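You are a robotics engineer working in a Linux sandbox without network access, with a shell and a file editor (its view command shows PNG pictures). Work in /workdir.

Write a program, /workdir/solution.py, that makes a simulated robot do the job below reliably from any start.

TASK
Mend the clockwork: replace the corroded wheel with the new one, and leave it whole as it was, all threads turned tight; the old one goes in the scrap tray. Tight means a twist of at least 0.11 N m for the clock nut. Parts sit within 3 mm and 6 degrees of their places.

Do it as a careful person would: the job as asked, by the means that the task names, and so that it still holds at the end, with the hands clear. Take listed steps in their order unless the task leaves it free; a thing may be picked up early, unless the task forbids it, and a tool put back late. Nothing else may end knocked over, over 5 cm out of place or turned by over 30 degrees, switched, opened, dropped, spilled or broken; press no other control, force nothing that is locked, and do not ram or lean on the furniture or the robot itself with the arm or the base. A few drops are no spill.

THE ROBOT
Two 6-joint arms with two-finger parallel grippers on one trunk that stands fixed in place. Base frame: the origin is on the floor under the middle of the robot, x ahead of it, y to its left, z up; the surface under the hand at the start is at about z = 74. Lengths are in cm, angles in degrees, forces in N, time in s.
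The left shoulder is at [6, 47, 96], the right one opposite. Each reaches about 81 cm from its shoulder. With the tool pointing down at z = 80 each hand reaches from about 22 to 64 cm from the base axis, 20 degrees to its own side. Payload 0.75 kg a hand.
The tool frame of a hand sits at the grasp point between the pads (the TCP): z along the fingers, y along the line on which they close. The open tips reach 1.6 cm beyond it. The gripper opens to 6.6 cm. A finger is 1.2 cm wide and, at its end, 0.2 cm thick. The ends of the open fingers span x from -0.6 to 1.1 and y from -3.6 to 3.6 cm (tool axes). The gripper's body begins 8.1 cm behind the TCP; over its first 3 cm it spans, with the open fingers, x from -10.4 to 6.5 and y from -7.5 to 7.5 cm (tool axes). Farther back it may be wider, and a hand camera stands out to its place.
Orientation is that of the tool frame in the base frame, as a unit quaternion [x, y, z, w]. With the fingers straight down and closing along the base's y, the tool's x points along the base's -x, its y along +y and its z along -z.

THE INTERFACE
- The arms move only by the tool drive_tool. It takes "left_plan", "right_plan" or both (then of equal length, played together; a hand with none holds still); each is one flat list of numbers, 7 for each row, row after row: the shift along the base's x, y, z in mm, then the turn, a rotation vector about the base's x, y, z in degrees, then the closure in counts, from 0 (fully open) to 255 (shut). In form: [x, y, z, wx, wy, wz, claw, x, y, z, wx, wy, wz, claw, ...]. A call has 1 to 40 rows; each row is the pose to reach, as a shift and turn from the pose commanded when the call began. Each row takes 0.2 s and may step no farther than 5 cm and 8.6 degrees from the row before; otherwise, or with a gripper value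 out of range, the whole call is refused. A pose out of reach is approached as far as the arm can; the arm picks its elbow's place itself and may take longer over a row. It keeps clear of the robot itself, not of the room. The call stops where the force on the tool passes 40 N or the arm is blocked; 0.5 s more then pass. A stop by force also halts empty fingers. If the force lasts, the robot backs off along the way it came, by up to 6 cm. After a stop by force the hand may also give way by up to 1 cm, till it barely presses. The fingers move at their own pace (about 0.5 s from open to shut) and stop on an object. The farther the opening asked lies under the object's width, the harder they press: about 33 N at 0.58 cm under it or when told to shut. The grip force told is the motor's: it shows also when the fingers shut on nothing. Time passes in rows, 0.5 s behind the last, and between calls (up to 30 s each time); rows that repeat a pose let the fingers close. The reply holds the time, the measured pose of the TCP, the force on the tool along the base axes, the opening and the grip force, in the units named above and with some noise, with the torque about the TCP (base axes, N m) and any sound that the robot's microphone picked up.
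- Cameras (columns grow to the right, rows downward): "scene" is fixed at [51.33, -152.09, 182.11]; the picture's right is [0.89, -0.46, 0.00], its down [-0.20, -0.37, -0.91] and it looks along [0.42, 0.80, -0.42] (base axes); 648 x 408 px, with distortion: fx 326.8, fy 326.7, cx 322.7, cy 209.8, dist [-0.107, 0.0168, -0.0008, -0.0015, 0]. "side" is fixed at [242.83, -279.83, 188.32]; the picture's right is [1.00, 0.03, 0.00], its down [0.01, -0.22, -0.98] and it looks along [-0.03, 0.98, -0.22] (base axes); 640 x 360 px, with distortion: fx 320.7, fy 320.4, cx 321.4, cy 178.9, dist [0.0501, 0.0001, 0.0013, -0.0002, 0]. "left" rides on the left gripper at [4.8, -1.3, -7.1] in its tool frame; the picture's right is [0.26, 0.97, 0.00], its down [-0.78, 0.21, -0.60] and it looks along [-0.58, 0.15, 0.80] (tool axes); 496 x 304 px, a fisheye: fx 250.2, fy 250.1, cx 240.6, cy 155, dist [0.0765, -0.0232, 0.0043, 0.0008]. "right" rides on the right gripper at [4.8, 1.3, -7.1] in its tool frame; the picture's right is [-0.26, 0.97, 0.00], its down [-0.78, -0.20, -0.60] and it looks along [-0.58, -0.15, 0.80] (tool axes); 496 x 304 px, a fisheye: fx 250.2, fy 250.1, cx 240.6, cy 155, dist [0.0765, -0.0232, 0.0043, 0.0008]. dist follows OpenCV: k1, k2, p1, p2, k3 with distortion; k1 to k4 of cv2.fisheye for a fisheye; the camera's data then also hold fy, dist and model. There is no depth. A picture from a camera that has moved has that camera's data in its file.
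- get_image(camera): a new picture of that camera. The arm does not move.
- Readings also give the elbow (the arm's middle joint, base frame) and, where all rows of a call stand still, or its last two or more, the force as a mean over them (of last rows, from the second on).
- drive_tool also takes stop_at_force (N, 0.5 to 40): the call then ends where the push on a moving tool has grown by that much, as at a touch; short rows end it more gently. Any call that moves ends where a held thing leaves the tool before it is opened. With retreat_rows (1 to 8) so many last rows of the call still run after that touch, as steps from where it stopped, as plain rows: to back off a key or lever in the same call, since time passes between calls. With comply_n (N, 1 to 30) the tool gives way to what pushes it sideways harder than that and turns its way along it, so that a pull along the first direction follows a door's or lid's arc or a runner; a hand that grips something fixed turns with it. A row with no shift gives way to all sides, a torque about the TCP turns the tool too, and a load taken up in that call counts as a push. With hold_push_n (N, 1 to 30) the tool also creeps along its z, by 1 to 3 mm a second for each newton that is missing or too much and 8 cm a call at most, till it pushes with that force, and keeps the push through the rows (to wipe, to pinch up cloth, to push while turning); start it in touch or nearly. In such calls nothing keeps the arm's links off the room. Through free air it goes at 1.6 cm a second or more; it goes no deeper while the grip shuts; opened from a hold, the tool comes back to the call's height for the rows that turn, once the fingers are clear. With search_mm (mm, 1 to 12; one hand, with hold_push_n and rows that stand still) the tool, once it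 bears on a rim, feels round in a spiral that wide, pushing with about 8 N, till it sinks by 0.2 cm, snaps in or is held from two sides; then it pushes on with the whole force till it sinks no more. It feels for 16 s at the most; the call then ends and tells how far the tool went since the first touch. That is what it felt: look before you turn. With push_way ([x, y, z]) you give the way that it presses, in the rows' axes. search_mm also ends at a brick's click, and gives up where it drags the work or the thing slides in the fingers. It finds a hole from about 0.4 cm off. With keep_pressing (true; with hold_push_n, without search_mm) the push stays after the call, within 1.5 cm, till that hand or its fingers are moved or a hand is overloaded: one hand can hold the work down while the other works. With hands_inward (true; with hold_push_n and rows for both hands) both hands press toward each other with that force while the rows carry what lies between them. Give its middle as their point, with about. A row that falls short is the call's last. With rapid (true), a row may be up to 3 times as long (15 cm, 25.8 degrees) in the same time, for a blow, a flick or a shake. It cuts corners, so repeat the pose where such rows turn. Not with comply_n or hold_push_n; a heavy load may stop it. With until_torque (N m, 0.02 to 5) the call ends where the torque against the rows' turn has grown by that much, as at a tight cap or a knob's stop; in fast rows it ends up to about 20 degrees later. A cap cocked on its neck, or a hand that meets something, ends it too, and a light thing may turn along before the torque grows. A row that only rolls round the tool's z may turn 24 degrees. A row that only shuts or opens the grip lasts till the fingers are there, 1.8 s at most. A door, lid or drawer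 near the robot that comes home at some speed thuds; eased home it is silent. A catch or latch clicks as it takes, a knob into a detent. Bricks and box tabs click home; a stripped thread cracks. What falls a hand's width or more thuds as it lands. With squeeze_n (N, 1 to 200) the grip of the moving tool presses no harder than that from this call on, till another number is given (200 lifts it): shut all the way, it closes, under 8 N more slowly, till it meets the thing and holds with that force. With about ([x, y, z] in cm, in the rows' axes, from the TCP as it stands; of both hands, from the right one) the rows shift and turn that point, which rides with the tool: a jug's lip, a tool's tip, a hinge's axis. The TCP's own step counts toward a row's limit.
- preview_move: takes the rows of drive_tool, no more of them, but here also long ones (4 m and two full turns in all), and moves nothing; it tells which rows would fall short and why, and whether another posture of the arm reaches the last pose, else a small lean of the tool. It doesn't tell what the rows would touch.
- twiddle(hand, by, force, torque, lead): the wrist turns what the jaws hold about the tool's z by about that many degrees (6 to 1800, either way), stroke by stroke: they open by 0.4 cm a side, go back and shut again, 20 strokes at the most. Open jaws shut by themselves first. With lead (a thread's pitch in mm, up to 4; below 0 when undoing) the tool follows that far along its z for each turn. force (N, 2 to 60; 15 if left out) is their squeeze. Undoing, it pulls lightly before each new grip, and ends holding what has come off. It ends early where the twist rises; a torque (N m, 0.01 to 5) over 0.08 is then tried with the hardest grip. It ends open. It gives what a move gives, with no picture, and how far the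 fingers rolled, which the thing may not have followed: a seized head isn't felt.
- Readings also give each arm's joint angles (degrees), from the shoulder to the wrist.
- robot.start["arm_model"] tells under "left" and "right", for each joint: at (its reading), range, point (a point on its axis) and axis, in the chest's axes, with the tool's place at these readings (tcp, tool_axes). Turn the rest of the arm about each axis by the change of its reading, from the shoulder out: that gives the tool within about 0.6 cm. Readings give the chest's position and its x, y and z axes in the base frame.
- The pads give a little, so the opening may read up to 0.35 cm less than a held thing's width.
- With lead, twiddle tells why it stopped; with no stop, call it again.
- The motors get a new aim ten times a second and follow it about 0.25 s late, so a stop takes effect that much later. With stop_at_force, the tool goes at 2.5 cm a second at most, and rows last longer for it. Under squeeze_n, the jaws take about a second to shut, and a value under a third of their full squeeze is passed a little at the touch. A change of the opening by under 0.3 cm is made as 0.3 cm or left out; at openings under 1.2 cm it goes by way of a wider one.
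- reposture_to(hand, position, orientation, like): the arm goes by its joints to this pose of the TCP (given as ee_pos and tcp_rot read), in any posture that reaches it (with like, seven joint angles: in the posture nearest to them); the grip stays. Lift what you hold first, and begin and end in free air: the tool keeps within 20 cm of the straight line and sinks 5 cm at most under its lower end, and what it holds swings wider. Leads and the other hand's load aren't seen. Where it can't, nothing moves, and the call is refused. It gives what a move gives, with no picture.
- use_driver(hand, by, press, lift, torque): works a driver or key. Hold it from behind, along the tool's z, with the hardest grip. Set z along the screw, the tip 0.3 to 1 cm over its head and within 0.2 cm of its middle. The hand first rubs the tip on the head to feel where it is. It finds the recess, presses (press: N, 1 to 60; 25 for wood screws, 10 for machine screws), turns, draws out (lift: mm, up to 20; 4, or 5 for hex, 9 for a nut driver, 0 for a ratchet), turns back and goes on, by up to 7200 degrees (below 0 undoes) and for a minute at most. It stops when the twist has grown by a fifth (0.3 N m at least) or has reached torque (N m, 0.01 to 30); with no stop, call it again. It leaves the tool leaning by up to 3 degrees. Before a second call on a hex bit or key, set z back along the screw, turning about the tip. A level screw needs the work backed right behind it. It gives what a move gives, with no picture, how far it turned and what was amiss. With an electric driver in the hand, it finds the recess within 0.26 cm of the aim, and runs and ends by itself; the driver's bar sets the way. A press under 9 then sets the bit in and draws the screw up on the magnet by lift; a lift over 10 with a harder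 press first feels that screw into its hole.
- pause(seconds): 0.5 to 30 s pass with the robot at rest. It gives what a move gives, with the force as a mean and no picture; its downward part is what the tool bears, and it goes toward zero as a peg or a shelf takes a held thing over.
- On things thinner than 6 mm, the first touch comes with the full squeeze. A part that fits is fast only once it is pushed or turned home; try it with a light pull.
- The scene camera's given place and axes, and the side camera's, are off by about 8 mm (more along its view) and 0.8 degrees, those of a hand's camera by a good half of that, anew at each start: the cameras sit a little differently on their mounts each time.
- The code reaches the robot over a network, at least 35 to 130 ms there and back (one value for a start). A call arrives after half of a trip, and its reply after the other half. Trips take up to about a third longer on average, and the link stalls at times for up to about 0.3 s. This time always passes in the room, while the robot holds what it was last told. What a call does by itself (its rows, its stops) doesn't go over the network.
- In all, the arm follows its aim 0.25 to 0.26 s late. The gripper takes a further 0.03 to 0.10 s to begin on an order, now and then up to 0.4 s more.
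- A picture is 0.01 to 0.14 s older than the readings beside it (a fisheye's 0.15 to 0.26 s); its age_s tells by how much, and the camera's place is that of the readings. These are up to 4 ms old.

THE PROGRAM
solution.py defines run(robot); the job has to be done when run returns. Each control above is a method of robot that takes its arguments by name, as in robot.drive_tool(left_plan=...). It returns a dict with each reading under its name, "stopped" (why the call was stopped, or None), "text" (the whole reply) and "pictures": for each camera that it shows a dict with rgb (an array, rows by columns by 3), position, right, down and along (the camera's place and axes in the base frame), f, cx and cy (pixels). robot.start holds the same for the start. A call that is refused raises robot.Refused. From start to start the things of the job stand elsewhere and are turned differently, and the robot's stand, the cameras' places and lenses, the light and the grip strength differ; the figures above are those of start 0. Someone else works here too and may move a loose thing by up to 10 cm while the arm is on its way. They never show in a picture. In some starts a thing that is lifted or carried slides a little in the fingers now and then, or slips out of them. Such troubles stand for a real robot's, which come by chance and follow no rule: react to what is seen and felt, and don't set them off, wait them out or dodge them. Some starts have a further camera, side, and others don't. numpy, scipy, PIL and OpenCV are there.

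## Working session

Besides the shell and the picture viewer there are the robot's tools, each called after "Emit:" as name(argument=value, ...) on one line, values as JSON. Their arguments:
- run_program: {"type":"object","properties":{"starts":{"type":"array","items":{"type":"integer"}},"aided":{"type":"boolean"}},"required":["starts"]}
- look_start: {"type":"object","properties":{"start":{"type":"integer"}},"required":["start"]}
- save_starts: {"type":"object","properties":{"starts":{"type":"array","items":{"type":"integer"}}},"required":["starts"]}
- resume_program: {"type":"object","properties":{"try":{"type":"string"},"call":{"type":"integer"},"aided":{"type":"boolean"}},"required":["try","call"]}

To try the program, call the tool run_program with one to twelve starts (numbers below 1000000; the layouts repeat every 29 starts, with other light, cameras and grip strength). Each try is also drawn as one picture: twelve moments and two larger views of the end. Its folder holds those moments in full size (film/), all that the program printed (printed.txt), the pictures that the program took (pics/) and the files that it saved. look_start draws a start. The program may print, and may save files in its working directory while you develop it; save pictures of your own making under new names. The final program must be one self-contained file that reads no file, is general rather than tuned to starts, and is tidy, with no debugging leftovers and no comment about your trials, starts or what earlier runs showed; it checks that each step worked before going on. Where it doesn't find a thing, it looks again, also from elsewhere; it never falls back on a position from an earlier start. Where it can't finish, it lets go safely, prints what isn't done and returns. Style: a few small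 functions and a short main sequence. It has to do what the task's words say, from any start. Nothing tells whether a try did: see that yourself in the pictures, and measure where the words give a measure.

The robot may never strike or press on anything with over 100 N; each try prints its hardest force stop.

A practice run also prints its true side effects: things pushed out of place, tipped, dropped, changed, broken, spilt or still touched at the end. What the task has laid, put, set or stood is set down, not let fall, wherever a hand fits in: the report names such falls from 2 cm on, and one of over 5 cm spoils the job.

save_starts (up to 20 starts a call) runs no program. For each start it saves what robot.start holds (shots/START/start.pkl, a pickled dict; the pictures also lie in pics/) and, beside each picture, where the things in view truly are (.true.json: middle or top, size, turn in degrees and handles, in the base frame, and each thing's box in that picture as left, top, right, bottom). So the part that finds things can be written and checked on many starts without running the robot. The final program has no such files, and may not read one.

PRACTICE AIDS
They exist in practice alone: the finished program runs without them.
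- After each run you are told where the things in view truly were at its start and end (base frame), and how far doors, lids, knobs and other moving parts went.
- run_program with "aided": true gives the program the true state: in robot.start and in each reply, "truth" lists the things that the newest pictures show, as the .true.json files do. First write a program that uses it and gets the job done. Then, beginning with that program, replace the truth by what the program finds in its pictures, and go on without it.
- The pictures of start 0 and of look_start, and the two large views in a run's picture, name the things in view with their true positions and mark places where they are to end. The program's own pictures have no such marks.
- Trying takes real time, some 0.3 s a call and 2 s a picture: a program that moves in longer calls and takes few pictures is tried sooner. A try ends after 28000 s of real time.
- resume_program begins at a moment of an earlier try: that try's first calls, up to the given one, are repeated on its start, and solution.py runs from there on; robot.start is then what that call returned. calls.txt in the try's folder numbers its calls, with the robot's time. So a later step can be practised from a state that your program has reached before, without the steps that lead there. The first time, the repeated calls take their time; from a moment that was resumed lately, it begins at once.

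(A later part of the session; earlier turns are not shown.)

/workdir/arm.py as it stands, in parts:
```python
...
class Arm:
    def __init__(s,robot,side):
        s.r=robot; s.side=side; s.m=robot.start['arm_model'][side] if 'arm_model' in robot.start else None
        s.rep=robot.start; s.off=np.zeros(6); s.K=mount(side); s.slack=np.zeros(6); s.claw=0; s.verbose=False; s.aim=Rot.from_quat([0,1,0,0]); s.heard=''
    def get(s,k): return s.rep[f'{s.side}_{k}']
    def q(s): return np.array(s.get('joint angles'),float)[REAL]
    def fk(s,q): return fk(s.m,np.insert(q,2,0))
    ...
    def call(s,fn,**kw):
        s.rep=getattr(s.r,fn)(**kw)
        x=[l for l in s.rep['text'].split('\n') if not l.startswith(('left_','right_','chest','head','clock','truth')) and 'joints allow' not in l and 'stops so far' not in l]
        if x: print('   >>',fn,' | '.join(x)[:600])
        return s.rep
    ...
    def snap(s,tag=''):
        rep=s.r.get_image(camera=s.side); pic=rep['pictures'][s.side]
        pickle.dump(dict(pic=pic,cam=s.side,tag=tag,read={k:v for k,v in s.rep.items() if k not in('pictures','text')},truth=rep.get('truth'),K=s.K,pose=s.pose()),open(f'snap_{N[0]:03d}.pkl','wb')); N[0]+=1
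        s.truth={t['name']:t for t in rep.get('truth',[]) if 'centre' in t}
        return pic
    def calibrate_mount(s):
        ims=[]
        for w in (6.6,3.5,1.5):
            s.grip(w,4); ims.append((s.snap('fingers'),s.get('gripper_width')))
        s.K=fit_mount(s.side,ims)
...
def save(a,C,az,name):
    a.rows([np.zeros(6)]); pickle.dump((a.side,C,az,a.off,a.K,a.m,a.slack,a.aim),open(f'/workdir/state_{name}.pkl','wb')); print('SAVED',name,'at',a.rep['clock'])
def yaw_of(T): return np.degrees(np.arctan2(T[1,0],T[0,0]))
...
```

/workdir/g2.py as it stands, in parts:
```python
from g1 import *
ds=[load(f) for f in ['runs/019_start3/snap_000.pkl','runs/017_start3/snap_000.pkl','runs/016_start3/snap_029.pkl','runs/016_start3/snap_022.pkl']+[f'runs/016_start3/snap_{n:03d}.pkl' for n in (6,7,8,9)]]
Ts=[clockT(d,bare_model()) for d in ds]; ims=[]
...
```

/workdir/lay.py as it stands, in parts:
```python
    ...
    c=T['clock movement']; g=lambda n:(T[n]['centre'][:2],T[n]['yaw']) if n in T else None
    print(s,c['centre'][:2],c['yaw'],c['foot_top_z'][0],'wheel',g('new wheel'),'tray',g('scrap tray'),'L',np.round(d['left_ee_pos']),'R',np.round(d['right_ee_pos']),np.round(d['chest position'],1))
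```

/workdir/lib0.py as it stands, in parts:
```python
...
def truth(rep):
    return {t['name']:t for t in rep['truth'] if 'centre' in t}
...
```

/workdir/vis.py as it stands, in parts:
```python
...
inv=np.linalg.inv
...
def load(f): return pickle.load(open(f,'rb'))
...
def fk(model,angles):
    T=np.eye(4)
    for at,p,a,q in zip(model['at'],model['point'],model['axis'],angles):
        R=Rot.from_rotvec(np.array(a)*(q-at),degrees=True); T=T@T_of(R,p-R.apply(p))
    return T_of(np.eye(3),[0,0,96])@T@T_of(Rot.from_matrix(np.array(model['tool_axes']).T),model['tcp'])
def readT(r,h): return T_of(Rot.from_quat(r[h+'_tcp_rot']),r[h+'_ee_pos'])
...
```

View /workdir/v/m1.png

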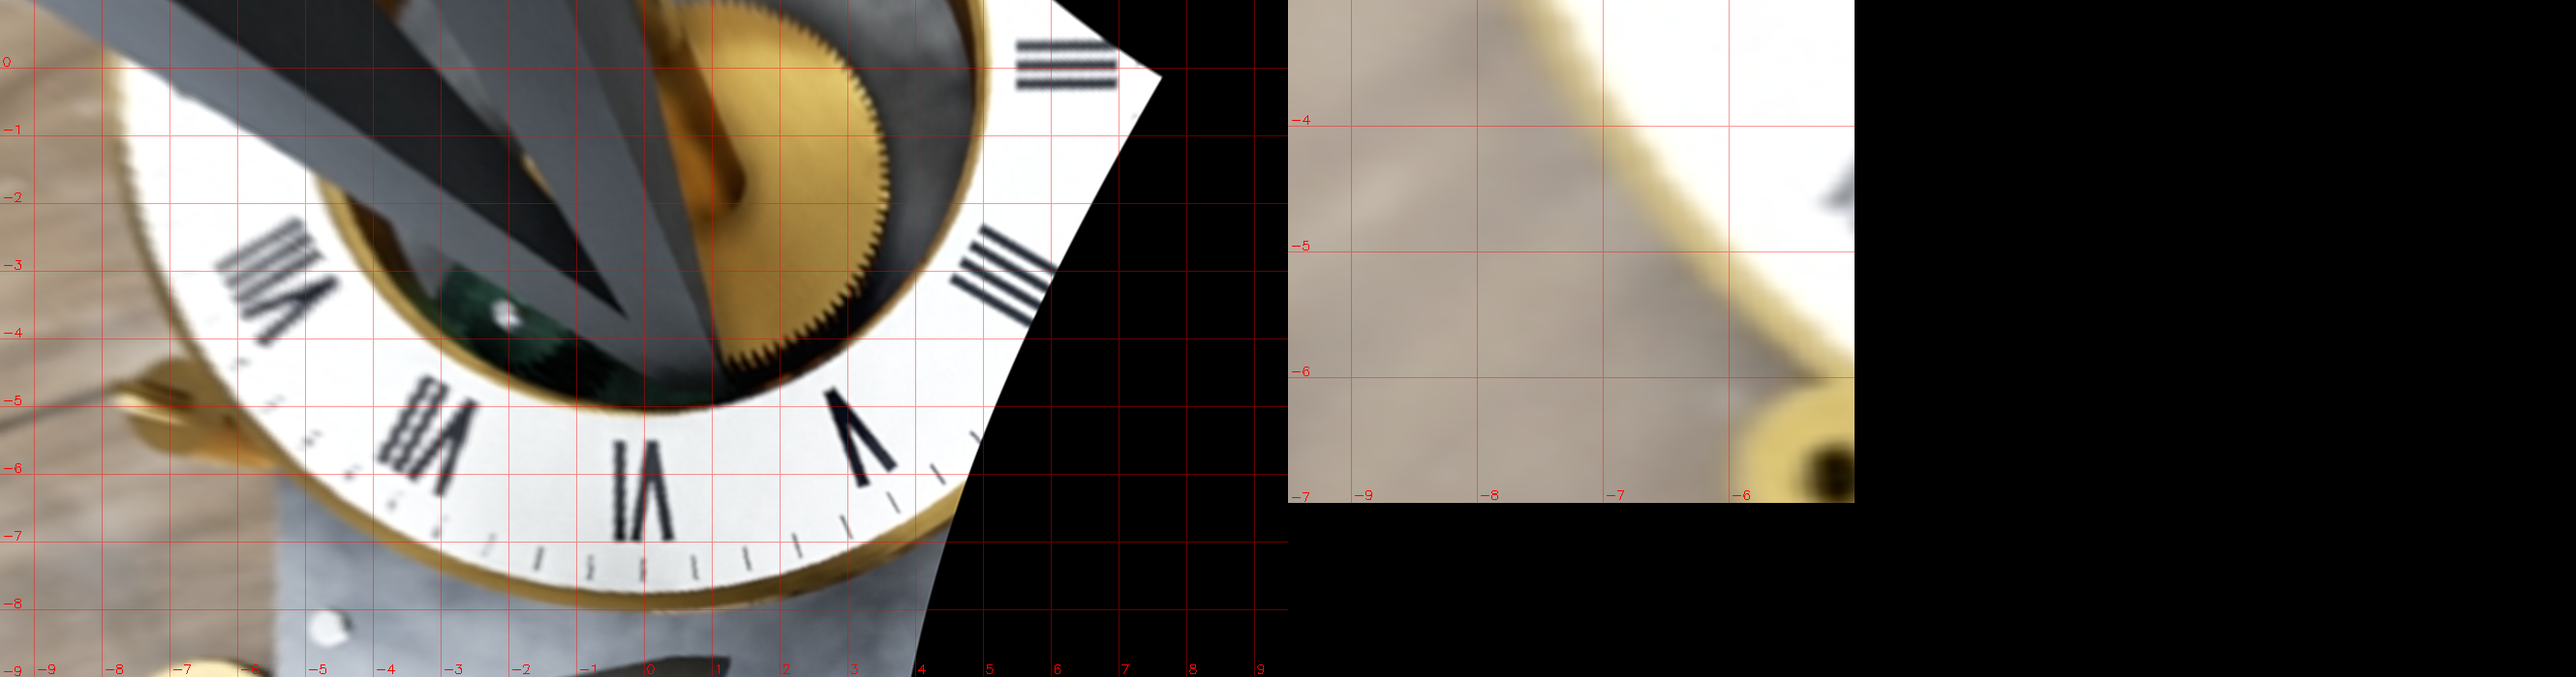

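View /workdir/v/m2.png

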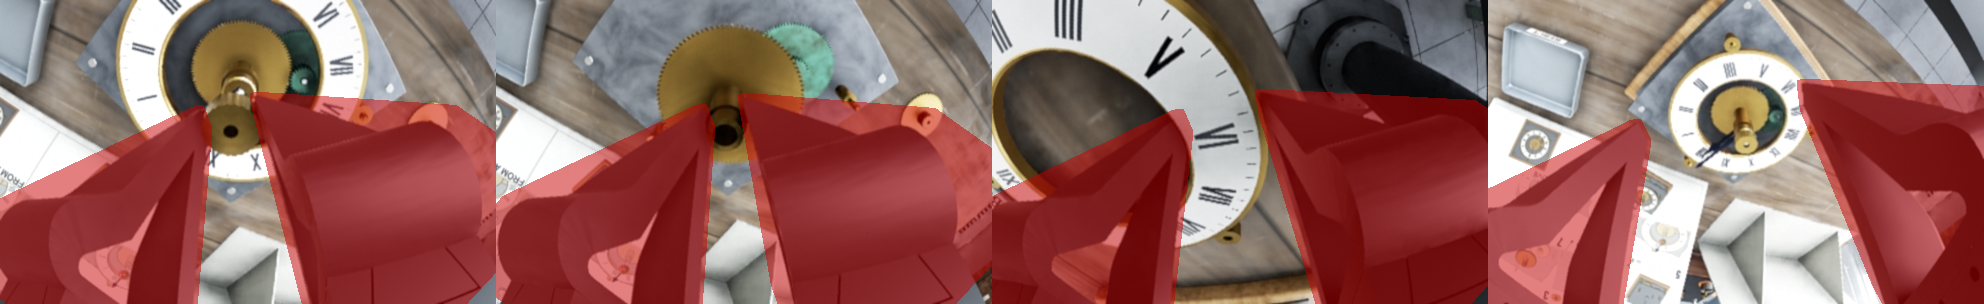

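```bash
mkdir -p /workdir/src /workdir/old; cd /workdir; cp solution.py old/sol_explore.py
cat > src/a_geometry.py <<'E'
"""Mends the clockwork: strips the clock's front, swaps the corroded wheel and builds it all up again.

Poses are 4 x 4 matrices in cm and degrees. The clock's frame lies on the table under its middle, with x
toward twelve o'clock; a part's frame lies at its foot, with x toward twelve as well.
"""
from dataclasses import dataclass

import cv2
import numpy as np
from numpy.linalg import inv, norm
from scipy.ndimage import distance_transform_edt, gaussian_filter1d, map_coordinates
from scipy.optimize import least_squares
from scipy.spatial.transform import Rotation

TABLE = 74.0        # height of the table
CARRY = 93.5        # height of the TCP at which any part clears the clock
TIPS = 1.6          # how far the fingertips reach beyond the TCP


class Trouble(Exception):
    """A step did not work."""


# ---------------------------------------------------------------- geometry

def frame(rotation, position):
    pose = np.eye(4)
    pose[:3, :3], pose[:3, 3] = rotation, position
    return pose


def shift(x=0.0, y=0.0, z=0.0):
    return frame(np.eye(3), (x, y, z))


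def turn(x=0.0, y=0.0, z=0.0):
    return frame(cv2.Rodrigues(np.radians([x, y, z]))[0], 0)


def apply(pose, points):
    return np.asarray(points, float) @ pose[:3, :3].T + pose[:3, 3]


def twist(start, end):
    """The shift and the rotation vector, in base axes, that lead from one pose to another."""
    rotation = Rotation.from_matrix(end[:3, :3] @ start[:3, :3].T)
    return np.r_[end[:3, 3] - start[:3, 3], rotation.as_rotvec(degrees=True)]


def bearing(vector):
    return np.degrees(np.arctan2(vector[1], vector[0]))


def heading(pose):
    return bearing(pose[:, 0])


def wrap(angle):
    return (angle + 180) % 360 - 180


def polar(radius, angle, z=0.0):
    return np.array([radius * np.cos(np.radians(angle)), radius * np.sin(np.radians(angle)), z])


def flat(position, yaw=0.0):
    """A pose that stands level on the table."""
    return shift(position[0], position[1], TABLE) @ turn(z=yaw)


DOWN = turn(y=180)  # the tool pointing down, its camera looking ahead along x
E
cat > src/b_shapes.py <<'E'
# ---------------------------------------------------------------- what things look like
# An outline has one row for each piece of edge: its middle, its run, the colour that is stronger on its
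# left, and how much lower it shows when its outer side faces the camera (nan: it does not show then).

LIGHT, WHITE, COOL = np.ones(3) / 3, np.array([0, 0, 1.0]), np.array([-1.0, 0, 1])
BRASS, GREEN = np.array([0, 1, -0.85]), np.array([-1.0, 1, 0])


def chain(corners, colour, drop=0.0):
    corners = np.asarray(corners, float)
    runs = np.diff(corners, axis=0)
    return np.c_[corners[:-1] + runs / 2, runs, np.tile([*colour, drop], (len(runs), 1))]


def line(start, end, colour, count, drop=0.0):
    return chain(np.linspace(start, end, count + 1), colour, drop)


def ring(radius, z, colour, count, drop=0.0, centre=(0, 0, 0), arc=(0, 360)):
    radius /= np.cos(np.radians(arc[1] - arc[0]) / count / 2)
    return chain([polar(radius, angle, z) + centre for angle in np.linspace(*arc, count + 1)], colour, drop)


def box(x, y, z, colour, count, drop=0.0):
    corners = [(x, -y, z), (x, y, z), (-x, y, z), (-x, -y, z), (x, -y, z)]
    return np.vstack([line(a, b, colour, count, drop) for a, b in zip(corners, corners[1:])])


def moved(outline, pose):
    return np.c_[apply(pose, outline[:, :3]), outline[:, 3:6] @ pose[:3, :3].T, outline[:, 6:]]


def bar(start, end, z, count, angle=0.0):
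    """Both sides of a dark bar along a radius; start and end are (radius, half width)."""
    (r0, w0), (r1, w1) = start, end
    sides = line((r0, -w0, z), (r1, -w1, z), -LIGHT, count), line((r1, w1, z), (r0, w0, z), -LIGHT, count)
    return moved(np.vstack(sides), turn(z=angle))


def dial_marks():
    """The flanks of the numerals and the three eyes: what tells how the dial is turned."""
    marks = []
    for hour, numeral in enumerate('XII I II III IIII V VI VII VIII IX X XI'.split()):
        half = sum(0.14 if letter == 'I' else 0.35 for letter in numeral) - 0.06
        flanks = bar((5.6, half), (6.9, half), 0.9, 3, -30 * hour)
        marks.append(flanks[np.repeat([numeral[-1] == 'I', numeral[0] == 'I'], 3)])
    for angle in (0, 125, 235):
        marks.append(ring(0.74, 0.75, BRASS, 10, 0.75, polar(8.6, angle), (angle - 100, angle + 100)))
    return np.vstack(marks)


def finger_edges(width, side):
    """The edges of the two fingers, in the tool's frame; the near finger hides its own when nearly shut."""
    edges = []
    for sign in (1, -1):
        tip = np.array([-0.324, sign * (width / 2 + 0.004), TIPS])
        back = tip + (0.983, sign * 0.183, 0)
        front = np.array([-2.19, sign * 0.604, -6])
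        flank = np.array([0.78, sign * 1.78, -4])
        runs = [(back + flank, back + 0.03 * flank, 24)]
        if sign == side or width > 3.2:
            runs += [(tip + 0.03 * front, tip + front, 30), (tip + (0.7, 0, 0), tip + (0.19, 0, 0), 8)]
        edges += [line(*(a, b)[::sign], -LIGHT, count) for a, b, count in runs]
    return np.vstack(edges)


def finger_hull(width, sign):
    slices = ((1.6, -0.35, 0.66, 0, 0.2), (-3, -2, 1.6, 0.46, 2.25), (-4.6, -2.6, 2.4, 0.6, 3), (-6.3, -2, 2.6, 0.7, 3.4))
    return [(x, sign * (width / 2 + y), z) for z, x0, x1, y0, y1 in slices for x in (x0, x1) for y in (y0, y1)]


PLATE = np.vstack([box(9.62, 9.62, 6.48, COOL, 30)]
                  + [ring(0.375, 6.65, LIGHT, 10, centre=polar(11.77, angle)) for angle in range(45, 360, 90)])
FACE = np.vstack([ring(7.75, 0.9, WHITE, 90), ring(5.1, 0.9, -WHITE, 60)])
MARKS = dial_marks()
E
cat > src/c_vision.py <<'E'
# ---------------------------------------------------------------- seeing

class View:
    """A picture from a hand's camera, with the place it was taken from."""

    def __init__(self, picture, tool, mount):
        self.lens, self.tool, self.eye = picture, tool, tool @ mount
        self.rgb = picture['rgb'].astype(np.float32)
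        self.hidden = np.pad(np.zeros(np.subtract(self.rgb.shape[:2], 6), np.uint8), 3, constant_values=1)

    def pixels(self, points):
        x, y, z = np.moveaxis(apply(inv(self.eye), points), -1, 0)
        radius = np.hypot(x, y) + 1e-9
        angle = np.minimum(np.arctan2(radius, z), 1.4)
        scale = angle * np.polyval([*self.lens['dist'][::-1], 1], angle * angle) / radius
        u, v = self.lens['cx'] + self.lens['f'] * scale * x, self.lens['cy'] + self.lens['fy'] * scale * y
        return np.nan_to_num(np.stack([u, v], -1), nan=-99.0)

    def hide(self, points):
        """Leave out what lies behind the hull of these points."""
        hull = cv2.convexHull(self.pixels(points).round().astype(np.int32))
        cv2.fillConvexPoly(self.hidden, hull, 1)
        cv2.polylines(self.hidden, [hull], True, 1, 4)

    def shows(self, pixels):
        u, v = np.moveaxis(np.clip(pixels.round().astype(int), 0, np.subtract(self.hidden.shape[::-1], 1)), -1, 0)
        return self.hidden[v, u] == 0

    def colours(self, pixels):
        return cv2.remap(self.rgb, pixels.astype(np.float32), None, cv2.INTER_LINEAR, borderMode=cv2.BORDER_REPLICATE)

    def trace(self, outline, pose, shifts=0.0):
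        """Where an outline's points show from here, and their runs in the picture."""
        placed = moved(outline, pose)
        points, runs = placed[:, :3] + shifts, placed[:, 3:6]
        facing = (np.cross(runs, pose[:3, 2]) * (self.eye[:3, 3] - points)).sum(-1) > 0
        points = points - np.where(facing, outline[:, 9], 0)[..., None] * pose[:3, 2]
        pixels = self.pixels(points)
        return points, pixels, (self.pixels(points + 0.1 * runs) - pixels) * 10

    def edges(self, pixels, runs, colour, reach):
        """For each piece of outline its normal, the distance to the best edge, and whether there is one."""
        normals = runs[:, ::-1] * (-1, 1) / (norm(runs, axis=1, keepdims=True) + 1e-9)
        steps = np.arange(-reach - 2, reach + 2.1, 0.5)
        across = pixels[:, None] + steps[:, None] * normals[:, None]
        profile = np.mean([self.colours(across + part * runs[:, None]) for part in np.linspace(-0.4, 0.4, 5)], 0)
        slope = -2 * gaussian_filter1d((profile * colour[:, None]).sum(-1), 1.4, order=1)
        before, middle, after = slope[:, :-2], slope[:, 1:-1], slope[:, 2:]
        steps = steps[1:-1]
        peaks = (middle >= before) & (middle > after) & (middle > 2.5) & (abs(steps) <= reach)
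        best = np.arange(len(pixels)), (peaks * middle * np.exp(-0.5 * (steps / reach) ** 2)).argmax(1)
        fine = 0.25 * (before - after)[best] / np.minimum((before - 2 * middle + after)[best], -1e-6)
        return normals, steps[best[1]] + fine, peaks[best]


def search(view, outline, pose, span, step, yaws=(0,), allowed=None):
    """The best place for an outline within span of a pose, and how well it matches there (1: fully)."""
    grid = np.arange(-span, span + step / 2, step)
    shifts = np.stack(np.meshgrid(grid, grid, 0.0), -1).reshape(-1, 1, 3)
    if allowed:
        shifts = shifts[allowed(pose[:3, 3] + shifts[:, 0])]
    best, best_score = pose, 0.0
    for yaw in yaws if len(shifts) else ():
        _, pixels, runs = view.trace(outline, pose @ turn(z=yaw), shifts)
        gap = runs[..., ::-1] * (-step, step) / norm(outline[:, 3:6], axis=1, keepdims=True)
        left, right = view.colours(pixels - gap), view.colours(pixels + gap)
        contrast = ((left - right) * outline[:, 6:9]).sum(-1) / ((left + right).mean(-1) / 2 + 20)
        shown = view.shows(pixels - gap) & view.shows(pixels + gap)
        scores = (np.clip(contrast / 0.15, -1, 1) * shown).sum(1) / np.maximum(shown.sum(1), 0.6 * len(outline))
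        if scores.max() > best_score:
            best, best_score = shift(*shifts[scores.argmax(), 0]) @ pose @ turn(z=yaw), scores.max()
    return best, best_score


def fit(sights, pose, about, doubt, reaches=(8, 5, 3, 2, 2)):
    """Move a pose till its outlines lie on edges; gives it with the share of the outline that does.

    sights are pairs of a view and an outline. doubt tells how far the pose may be off, in cm along and
    degrees round the axes of the frame `about`.
    """
    def posed(change):
        return about @ shift(*change[:3]) @ turn(*change[3:]) @ inv(about) @ pose

    change, stiffness = np.zeros(6), 1 / np.asarray(doubt, float)
    for reach in reaches:
        rows, shown = [], 0
        for view, outline in sights:
            points, pixels, runs = view.trace(outline, posed(change))
            normals, offsets, found = view.edges(pixels, runs, outline[:, 6:9], reach)
            local = apply(inv(posed(change)), points)
            slopes = [((view.pixels(apply(posed(change + d), local)) - pixels) * normals).sum(1) / 1e-3
                      for d in 1e-3 * np.eye(6)]
            rows.append(np.column_stack([*slopes, offsets])[found & view.shows(pixels)])
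            shown += max(view.shows(pixels).sum(), len(outline) / 6)
        rows, step = np.vstack(rows), np.zeros(6)
        for _ in range(6):
            weights = 1 / np.hypot(1, (rows[:, 6] - rows[:, :6] @ step) / max(0.4, reach / 5))
            system = np.vstack([rows * weights[:, None], np.c_[np.diag(stiffness), -stiffness * change]])
            step = np.linalg.lstsq(system[:, :6], system[:, 6], rcond=None)[0]
        change += step
    return posed(change), (abs(rows[:, 6] - rows[:, :6] @ step) < 1).sum() / shown
E
cat > src/d_arm.py <<'E'
# ---------------------------------------------------------------- moving

JOINTS = [0, 1, 3, 4, 5, 6]                             # the real joints among the seven readings
PLAY = np.array([0.31, 0.8, 0.41, 0.2, 0.2, 0.35])      # how far each joint trails its command, degrees
SPAN = 60.0                                             # usable distance from shoulder to wrist
WRIST = 20.0                                            # from the wrist to the TCP
ROLL = 165.0                                            # usable roll to either side
CUBE = np.mgrid[-1:1:15j, -1:1:15j, -1:1:15j].reshape(3, -1).T


class Arm:
    """One arm, with its measured joint offsets and camera mount, and the play in its joints."""

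    def __init__(self, robot, name):
        self.robot, self.name, self.reply = robot, name, robot.start
        self.side = 1 if name == 'left' else -1
        model, chest = robot.start['arm_model'][name], np.array(robot.start['chest position'])
        self.rest, self.pivots, self.axes = (np.array(model[key], float)[JOINTS] for key in ('at', 'point', 'axis'))
        self.pivots += chest
        self.shoulder = self.pivots[1]
        self.tool = frame(Rotation.from_matrix(np.transpose(model['tool_axes'])).as_matrix(), model['tcp'] + chest)
        right, along = (0.256 * self.side, 0.9667, 0), (-0.577, 0.1525 * self.side, 0.8024)
        axes = Rotation.from_matrix(np.transpose([right, np.cross(along, right), along]))
        self.mount = frame(axes.as_matrix(), (4.75, -1.3 * self.side, -7.1))
        self.offsets, self.slack = np.zeros(6), np.zeros(6)
        self.aim, self.claw = DOWN, 0           # the commanded orientation and closure
        self.load = None                        # the part in the fingers

    def read(self, key):
        return self.reply[f'{self.name}_{key}']

    def angles(self):
        return np.array(self.read('joint angles'), float)[JOINTS]

    def reading(self):
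        return frame(Rotation.from_quat(self.read('tcp_rot')).as_matrix(), self.read('ee_pos'))

    def kinematics(self, angles, point=(0, 0, 0)):
        """The tool's pose at these angles, and how a point of the tool moves for a degree of each joint."""
        pose, pivots, axes = np.eye(4), [], []
        for pivot, axis, angle in zip(self.pivots, self.axes, angles - self.rest):
            pivots.append(apply(pose, pivot))
            axes.append(pose[:3, :3] @ axis)
            pose = pose @ shift(*pivot) @ turn(*axis * angle) @ shift(*-pivot)
        pose = pose @ self.tool
        return pose, np.hstack([np.radians(np.cross(axes, apply(pose, point) - pivots)), axes]).T

    def solve(self, goal, angles):
        weights = np.array([1, 1, 1, 0.2, 0.2, 0.2])
        for _ in range(30):
            pose, slopes = self.kinematics(angles)
            system = np.vstack([slopes * weights[:, None], 0.003 * np.eye(6)])
            step = np.linalg.lstsq(system, np.r_[twist(pose, goal) * weights, np.zeros(6)], rcond=None)[0]
            angles = angles + step / max(1, abs(step).max() / 15)
            if abs(step).max() < 0.005:
                break
        return angles

    def corrected(self, angles, reading, offsets):
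        return self.kinematics(angles + offsets)[0] @ inv(self.kinematics(angles)[0]) @ reading

    def pose(self):
        return self.corrected(self.angles(), self.reading(), self.offsets)

    def outward(self, position):
        """The direction from the shoulder to a place."""
        return bearing(np.subtract(position[:2], self.shoulder[:2]))

    def lean(self, positions):
        """How far an upright tool has to lean to reach these places."""
        far = norm(positions[..., :2] - self.shoulder[:2], axis=-1)[..., None]
        high = positions[..., 2:] - self.shoulder[2]
        leans = np.radians(np.arange(0, 45, 0.25))
        beyond = np.hypot(far - WRIST * np.sin(leans), high + WRIST * np.cos(leans)) > SPAN
        return 0.25 * beyond.sum(-1)

    def reachable(self, goal, point=(0, 0, 0)):
        """The goal, leaning about a point of the tool as far as the arm's length asks."""
        pivot = apply(goal, point)
        axis = polar(0.25, self.outward(pivot) - 90)
        for _ in range(160):
            if norm(apply(goal, (0, 0, -WRIST)) - self.shoulder) <= SPAN:
                break
            goal = shift(*pivot) @ turn(*axis) @ shift(*-pivot) @ goal
        return goal

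    def drive(self, rows, **options):
        """Play rows of shift (cm) and turn; tells whether they ran to their end."""
        before = self.angles()
        plan = [float(value) for row in rows for value in (*10 * np.array(row[:3]), *row[3:], self.claw)]
        self.reply = self.robot.drive_tool(**{f'{self.name}_plan': plan}, **options)
        self.aim = turn(*rows[-1][3:]) @ self.aim
        if self.reply['stopped'] or norm(twist(self.aim, self.reading())[3:]) > 5:
            self.aim = self.reading()
        went = self.angles() - before
        self.slack = np.where(abs(went) > 0.25, np.sign(went) * PLAY, self.slack)
        return not self.reply['stopped']

    def move(self, goal, pace=3.5):
        """Go straight to a pose, leading each joint by its play."""
        start = self.solve(self.reading(), self.angles())
        true = start + self.offsets
        seed = true + np.eye(6)[5] * -wrap(heading(goal) - heading(self.pose()))
        end = self.solve(self.kinematics(true)[0] @ inv(self.pose()) @ goal, seed) - self.offsets
        end[5] = np.clip(wrap(end[5]), -ROLL, ROLL)
        way = np.where(abs(end - start) > (0.05, 0.1, 0.1, 0.2, 0.1, 0.15), end - start, 0)
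        lead = np.where(way != 0, np.sign(way) * PLAY, self.slack)
        first, last = self.kinematics(start)[0], self.kinematics(start + way)[0]
        count = int(max(norm(twist(first, last)[:3]) / pace, abs(way[0] - way[5]) / 6, abs(way[1:5]).max() / 6)) + 1
        path = [self.kinematics(start + self.slack)[0]]
        for part in np.linspace(0, 1, count + 1)[1:]:
            bow = (first + part * (last - first) - self.kinematics(start + part * way)[0])[:3, 3]
            path.append(shift(*bow) @ self.kinematics(start + lead + part * way)[0])
        path.append(path[-1])
        for begin in range(0, count + 1, 24):
            if not self.drive([twist(path[begin], pose) for pose in path[begin + 1:begin + 25]]):
                return False
        went = self.solve(self.reading(), self.angles()) - start
        self.slack = np.where(abs(went) > 0.08, np.sign(went) * PLAY, np.clip(lead + way - went, -PLAY, PLAY))
        return True

    def nudge(self, error, point, rolling):
        """One small step: the shift that, through the joints' play, best takes out the error at a point."""
        before = self.angles()
        joints = inv(self.kinematics(before + self.slack)[1])[:, :3]
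        slopes = self.kinematics(before + self.offsets, point)[1]
        weights, best = np.array([1, 1, 0.4, 0.02, 0.02, 0.01]), error[:3]
        for spread in (1, 0.25, 0.06):
            shifts = best + spread * CUBE
            leads = self.slack + shifts @ joints.T
            ways = leads - np.clip(leads, -PLAY, PLAY)
            if rolling:
                ways[:, 5] = ways[:, 0] - error[5]
            costs = (((ways @ slopes.T - error) * weights) ** 2).sum(1) + 0.002 * ((shifts - error[:3]) ** 2).sum(1)
            best, lead, way = (values[costs.argmin()] for values in (shifts, leads, ways))
        roll = way[5] + np.sign(way[5]) * PLAY[5] - lead[5] if rolling and abs(way[5]) > 0.08 else 0
        lead[5] += roll
        self.drive([np.r_[best, roll * self.aim[:3, 2]]])
        went = self.angles() - before
        self.slack = np.where(abs(went) > 0.05, np.sign(went) * PLAY, np.clip(lead, -PLAY, PLAY))

    def servo(self, goal, near=0.06, level=0.12, point=(0, 0, 0), turned=None):
        """Close in on a pose till a point of the tool is near it and level with it, and turned like it."""
        goal = self.reachable(goal, point)
        for attempt in range(15):
            error = twist(self.pose() @ shift(*point), goal @ shift(*point))
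            askew = norm(error[3:]) > (1.8 if attempt < 5 else 4)
            if norm(error[:2]) < near and abs(error[2]) < level and abs(error[5]) < (turned or 9) and not askew:
                return True
            if askew and attempt < 8 or norm(error[:3]) > 1.5:
                self.move(goal)
            else:
                self.nudge(error, point, bool(turned))
        return norm(error[:3]) < 3 * max(near, level)

    def roll(self, angle, rise=0.0, rate=20, **options):
        """Turn about the tool's own axis, clockwise as seen from above."""
        count = int(abs(angle) / rate) + 1
        way = np.r_[0, 0, rise, angle * self.aim[:3, 2]]
        return self.drive([way * min(1, k / count) for k in range(1, count + 2)], **options)

    def grip(self, width, rows=3):
        self.claw = round(np.interp(width, (0, 1, 1.9, 3.5, 5, 6.6), (255, 220, 180, 120, 60, 0)))
        self.drive([np.zeros(6)] * rows)
        return self.read('gripper_width')

    def picture(self):
        return self.robot.get_image(camera=self.name)['pictures'][self.name]

    def look(self):
        view = View(self.picture(), self.pose(), self.mount)
        for sign in (1, -1):
            view.hide(apply(view.tool, finger_hull(self.read('gripper_width'), sign)))
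        return view

    def measure_mount(self):
        """Find how the camera sits from its view of the fingers at three openings."""
        sights = []
        for width in (1.5, 3.5, 6.6):
            edges = finger_edges(self.grip(width, 4), self.side)
            sights.append((View(self.picture(), DOWN, self.mount), edges))
        tool, _ = search(*sights[-1], DOWN, 1.2, 0.1)
        tool, share = fit(sights, tool, DOWN @ self.mount, (1, 1, 1, 1.5, 1.5, 1.5), (12, 10, 7, 5, 3, 2, 2))
        if share > 0.4:
            self.mount = inv(tool) @ DOWN @ self.mount
        return share > 0.4
E
cat > build.sh <<'E'
#!/bin/sh
cd /workdir; python3 - <<'P'
import glob
open('job.py','w').write('\n\n'.join(open(f).read() for f in sorted(glob.glob('src/*.py'))))
P
E
chmod +x build.sh; ./build.sh
cat > t1.py <<'E'
import pickle,glob,time,numpy as np,job
from job import *
import arm as old
class R: pass
def mk(s,side):
    r=R(); r.start=pickle.load(open(f'shots/{s}/start.pkl','rb')); return Arm(r,side)
for run,s in (('016',3),('006',12),('006',5),('006',16)):
    ds=[pickle.load(open(f,'rb')) for f in sorted(glob.glob(f'runs/{run}_start{s}/snap*.pkl'))][:3]
    a=mk(s,ds[0]['cam']); n=a.mount
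    if ds[0]['tag']!='fingers': ds=ds[:1]
    sights=[(View(d['pic'],DOWN,a.mount),finger_edges(d['read'][a.name+'_gripper_width'],a.side)) for d in ds[::-1]]
    t=time.time(); tool,sc=search(*sights[-1],DOWN,1.2,.1); print(twist(DOWN,tool),sc)
    tool,share=fit(sights,tool,DOWN@a.mount,(1,1,1,1.5,1.5,1.5),(12,10,7,5,3,2,2)); K=inv(tool)@DOWN@n
    print(run,s,share,twist(n,K),time.time()-t)
    if run=='016': print(twist(n,old.load('state_hands.pkl')[4]))
a=mk(3,'right'); print(twist(a.kinematics(a.angles())[0],a.reading())); t=time.time(); [a.kinematics(a.angles()) for _ in range(100)]; print((time.time()-t)/100)
q=a.angles(); print(a.kinematics(q)[1]); print(q)
E
python3 t1.py
```

```text
[-0.4 -0.3  0.   0.   0.   0. ] 0.8450836685030133
016 3 0.9039039039039038 [-0.44  0.32  0.01  0.59  0.43 -0.18] 0.10447120666503906
[-0.44  0.32  0.01  0.61  0.41 -0.18]
[ 0.1 -0.2  0.   0.   0.   0. ] 0.9790884445289134
006 12 0.983739837398374 [ 0.1   0.03 -0.18 -0.33 -0.03 -0.62] 0.10623741149902344
[-0.6  0.3  0.   0.   0.   0. ] 0.6095345992123038
006 5 0.6016260162601627 [-0.76 -0.29  0.08 -0.03  0.65 -0.14] 0.04082846641540527
[0.  0.3 0.  0.  0.  0. ] 0.683473536507697
006 16 0.8666666666666667 [-0.39  0.28  0.82  1.14  0.16  2.19] 0.03964877128601074
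[-0.01 -0.01  0.01  0.05  0.01  0.06]
0.00020307779312133789
[[-0.36  0.19 -0.22 -0.21 -0.28 -0.  ]
 [ 0.46  0.15 -0.17  0.27 -0.21 -0.  ]
 [ 0.   -0.58 -0.51 -0.    0.01  0.  ]
 [ 0.   -0.61 -0.61  0.78 -0.61 -0.02]
 [ 0.    0.79  0.79  0.61  0.79 -0.01]
 [ 1.    0.   -0.    0.13 -0.   -1.  ]]
[37.8 -3.6 86.4  0.  98.4 37.7]
```

```bash
cd /workdir; cat > src/f_bench.py <<'E'
# ---------------------------------------------------------------- the work

# Places of the tool for measuring an arm against the clock: ahead, to the left and up from it, and turned by.
FAR_VIEWS = ((-10, 0, 26, 0), (-17, 0, 19, 0), (-12, 10, 22, -35), (-12, -10, 22, 35))
NEAR_VIEWS = ((-3, 0, 20, -70), (-3, 0, 20, 70), (-3, 0, 20, 0))
MIDDLE = shift(z=9)


def unshaded(outline, eye, radius, z):
    """The part of an outline that a level disc about the z axis does not hide from the eye."""
    points = outline[:, :3]
    crossing = points + (eye - points) * (z - points[:, 2:]) / (eye[2] - points[:, 2:])
    return outline[norm(crossing[:, :2], axis=1) > radius]


def levelled(clock):
    return flat(apply(clock @ MIDDLE, (0, 0, 0)), heading(clock))


class Bench:
    """The two arms and all that is known of the table."""

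    def __init__(self, robot):
        self.arms = [Arm(robot, 'left'), Arm(robot, 'right')]
        self.clock, self.dial = None, shift(z=8.8)
        self.sightings = []

    def rest(self, arm):
        arm.move(arm.reachable(flat((30, 35 * arm.side)) @ shift(z=28) @ DOWN))

    def clock_outline(self, view):
        if self.dial is None:
            return PLATE
        eye = apply(inv(self.clock), view.eye[:3, 3])
        plate = unshaded(unshaded(PLATE, eye, 8.3, 9.7), eye, 8.3, 8.8)
        return np.vstack([plate, moved(np.vstack([FACE, MARKS]), self.dial)])

    def find_clock(self, arm):
        """Look for the dial from above, then for how the clock is turned."""
        face = moved(FACE, self.dial)
        for place in ((36, 4), (36, -12), (28, -4), (44, 16), (44, -24)):
            arm.move(arm.reachable(flat(np.multiply(place, (1, arm.side))) @ shift(z=30) @ DOWN))
            view = arm.look()
            clock, score = search(view, face[::4], flat(view.tool[:3, 3] + (8, 0, 0)), 22, 0.5)
            if score < 0.6:
                continue
            clock, _ = fit([(view, face)], clock, clock @ MIDDLE, (2, 2, 2, 3, 3, 0.01), (10, 8, 5, 3, 2))
            marks = np.vstack([PLATE[:120:3], moved(MARKS, self.dial)])
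            clock, score = search(view, marks, clock, 0, 0.2, range(360))
            if score > 0.5:
                self.clock = levelled(clock)
                return
        raise Trouble('the clock was not found')

    def calibrate(self, arm, viewpoints):
        """Look at the clock from several places; fit its place and all joint offsets to what is seen."""
        for ahead, left, up, yaw in viewpoints:
            middle = self.clock[:3, 3]
            short = max(0, norm((middle - arm.shoulder)[:2]) - 58)
            lean = np.degrees(np.arctan2(short, up))
            arm.move(arm.reachable(flat(middle, arm.outward(middle)) @ shift(ahead - short, left, up)
                                   @ turn(y=-lean) @ turn(z=yaw) @ DOWN))
            view = arm.look()
            outline = self.clock_outline(view)
            clock, _ = search(view, outline[::5], self.clock, 6, 0.4, (-6, -3, 0, 3, 6))
            clock, share = fit([(view, outline)], clock, clock @ MIDDLE, (2, 2, 2, 4, 4, 4), (10, 8, 5, 3, 2, 2))
            if share > 0.5:
                self.sightings.append((arm, arm.angles(), arm.reading(), inv(view.tool) @ clock @ MIDDLE))
                self.adjust()
        if sum(sighting[0] is arm for sighting in self.sightings) < 2:
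            raise Trouble(f'the {arm.name} hand does not see the clock')

    def adjust(self):
        def misses(guess):
            middle, offsets = flat(guess, guess[2]) @ MIDDLE, dict(zip(self.arms, guess[3:].reshape(2, 6)))
            errors = [twist(middle, arm.corrected(angles, reading, offsets[arm]) @ seen)
                      for arm, angles, reading, seen in self.sightings]
            return np.r_[np.ravel(np.divide(errors, (0.07, 0.07, 0.07, 0.25, 0.25, 0.2))), guess[3:] / 2]

        guess = np.r_[self.clock[:2, 3], heading(self.clock), self.arms[0].offsets, self.arms[1].offsets]
        guess = least_squares(misses, guess, loss='soft_l1').x
        self.clock = flat(guess, guess[2])
        self.arms[0].offsets, self.arms[1].offsets = guess[3:].reshape(2, 6)

    def measure_arms(self):
        """Calibrate both arms on the clock and give the work to the one that reaches it better."""
        for arm in self.arms:
            self.rest(arm)
            if not (arm.measure_mount() or arm.move(shift(x=6) @ arm.pose()) and arm.measure_mount()):
                raise Trouble(f'the {arm.name} camera does not show its fingers')
        self.find_clock(self.arms[0])
        for arm in self.arms:
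            self.calibrate(arm, FAR_VIEWS)
            self.rest(arm)
        self.worker, self.helper = sorted(self.arms[::-1], key=lambda arm: max(58, norm((self.clock[:3, 3] - arm.shoulder)[:2])))
        self.calibrate(self.worker, NEAR_VIEWS)
        self.rest(self.worker)

    def survey(self):
        views = []
        for arm in self.arms:
            for x, y in ((45, 33), (28, 14), (28, 35)):
                arm.move(arm.reachable(flat((x, y * arm.side)) @ shift(z=28) @ DOWN))
                views.append(arm.look())
        return views
E
./build.sh
cat > dev.py <<'E'
"""development harness: records pictures, fits, states"""
import sys,pickle,glob,time,copy,numpy as np,cv2
import job
from job import *
np.set_printoptions(suppress=True,linewidth=200,precision=2)
class Proxy:
    def __init__(s,robot): s.r=robot; s.start=robot.start; s.n=0; s.truth={}; s.Refused=robot.Refused; s.clock=robot.start['clock']; s.calls=0; s.last=robot.start; s.note(robot.start)
    def note(s,rep):
        for t in rep.get('truth') or []:
            if 'centre' in t: s.truth[t['name']]=t
    def __getattr__(s,k):
        f=getattr(s.r,k)
        def g(**kw):
            rep=f(**kw); s.calls+=1; s.clock=rep.get('clock',s.clock)
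            if k=='get_image': s.truth={}; s.note(rep)
            else:
                s.last=rep
                x=[l for l in rep['text'].split('\n') if not l.startswith(('left_','right_','chest','head','clock','truth')) and 'joints allow' not in l and 'stops so far' not in l]
                if x: print('   >>',k,' | '.join(x)[:500])
            return rep
        return g
P=[None]; B=[None]
def caller(n=2):
    f=sys._getframe(n); out=[]
    while f and len(out)<3:
        if f.f_code.co_filename.endswith('job.py'): out.append(f.f_code.co_name)
        f=f.f_back
    return '<'.join(out)
def tru(name):
    t=P[0].truth.get(name)
    return t and f"{t['centre']} yaw {t['yaw']+90:.0f} tilt {t['tilt']} z {t['foot_top_z']}"
def install():
    look,fit0,search0,servo0,pic0=Arm.look,job.fit,job.search,Arm.servo,Arm.picture
    def picture(a):
        p=pic0(a); n=P[0].n; P[0].n+=1; p['n']=n
        ok,png=cv2.imencode('.png',p['rgb'])
        d=dict(pic={k:v for k,v in p.items() if k!='rgb'},png=png,cam=a.name,tag=caller(),tool=a.pose(),mount=a.mount,width=a.read('gripper_width'),truth=P[0].truth,angles=a.angles(),reading=a.reading(),t=P[0].clock,
               clock=B[0].clock,dial=getattr(B[0],'dial',None),load=a.load and a.load.name,held=getattr(a,'held',None))
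        pickle.dump(d,open(f'snap_{n:03d}.pkl','wb')); return p
    def fit(sights,pose,about,*a,**k):
        T,sh=fit0(sights,pose,about,*a,**k); c=inv(pose)@about; n=sights[0][0].lens.get('n')
        print(f'  [{n}] fit {caller()} share {sh:.2f} at',T[:3,3],f'yaw {heading(T):.1f} tilt {np.degrees(np.arccos(min(1,abs(T[2,2])))):.1f} moved',twist(pose@c,T@c))
        pickle.dump((caller(),n,sights[0][1],pose,T,sights[0][0].hidden.astype(bool).tobytes() and np.packbits(sights[0][0].hidden)),open('fits.pkl','ab'))
        return T,sh
    def search(view,outline,pose,*a,**k):
        T,sc=search0(view,outline,pose,*a,**k)
        print(f"  [{view.lens.get('n')}] search {caller()} score {sc:.2f} at",T[:3,3],f'yaw {heading(T):.0f}'); return T,sc
    def servo(a,goal,*r,**k):
        n=P[0].calls; ok=servo0(a,goal,*r,**k); pt=shift(*k.get('point',r[2] if len(r)>2 else (0,0,0)))
        print(f'    servo {caller()} {P[0].calls-n} calls ok {ok} err',twist(a.pose()@pt,goal@pt)); return ok
    Arm.picture,job.fit,job.search,Arm.servo=picture,fit,search,servo
def save(b,name):
    a=b.arms[0]; 
    for x in b.arms: x.robot=None
    reps=[x.reply for x in b.arms]
    for x in b.arms: x.reply={k:v for k,v in x.reply.items() if k!='pictures'}
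    key=f"{P[0].last['clock']}_{P[0].last['left_ee_pos']}_{P[0].last['right_ee_pos']}".replace(' ','')
    pickle.dump((name,key,b),open(f'state_{name}.pkl','wb'))
    for x in b.arms: x.robot=P[0]
    print(f'=== STATE {name} t={P[0].last["clock"]} calls {P[0].calls}')
def begin(robot):
    install(); P[0]=p=Proxy(robot)
    if 'arm_model' in robot.start and robot.start['clock']==0:
        B[0]=Bench(p); return B[0],None
    s=robot.start; key=f"{s['clock']}_{s['left_ee_pos']}_{s['right_ee_pos']}".replace(' ','')
    for f in sorted(glob.glob('/workdir/runs/*/state_*.pkl'))[::-1]:
        try: name,k,b=pickle.load(open(f,'rb'))
        except Exception: continue
        if k==key:
            print('resumed',f)
            for x in b.arms: x.robot=p; x.reply=s
            B[0]=b; return b,name
    raise RuntimeError('no state '+key)
def load(f):
    d=pickle.load(open(f,'rb')); d['pic']['rgb']=cv2.imdecode(d['png'],1); return d
def view_of(d):
    v=View(d['pic'],d['tool'],d['mount'])
    for sg in (1,-1): v.hide(apply(v.tool,finger_hull(d['width'],sg)))
    return v
E
cat > solution.py <<'E'
import sys,time; sys.path.insert(0,'/workdir')
from dev import *
def run(robot):
    b,_=begin(robot); t0=time.time()
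    b.measure_arms()
    for a in b.arms: print(a.name,a.offsets)
    print('worker',b.worker.name,'clock',b.clock[:3,3],heading(b.clock),tru('clock movement'))
    for arm,angles,reading,seen in b.sightings: print('   ',arm.name,twist(b.clock@MIDDLE,arm.corrected(angles,reading,arm.offsets)@seen))
    b.survey(); save(b,'survey'); print('real',time.time()-t0)
E
```

```text
(no output)
```

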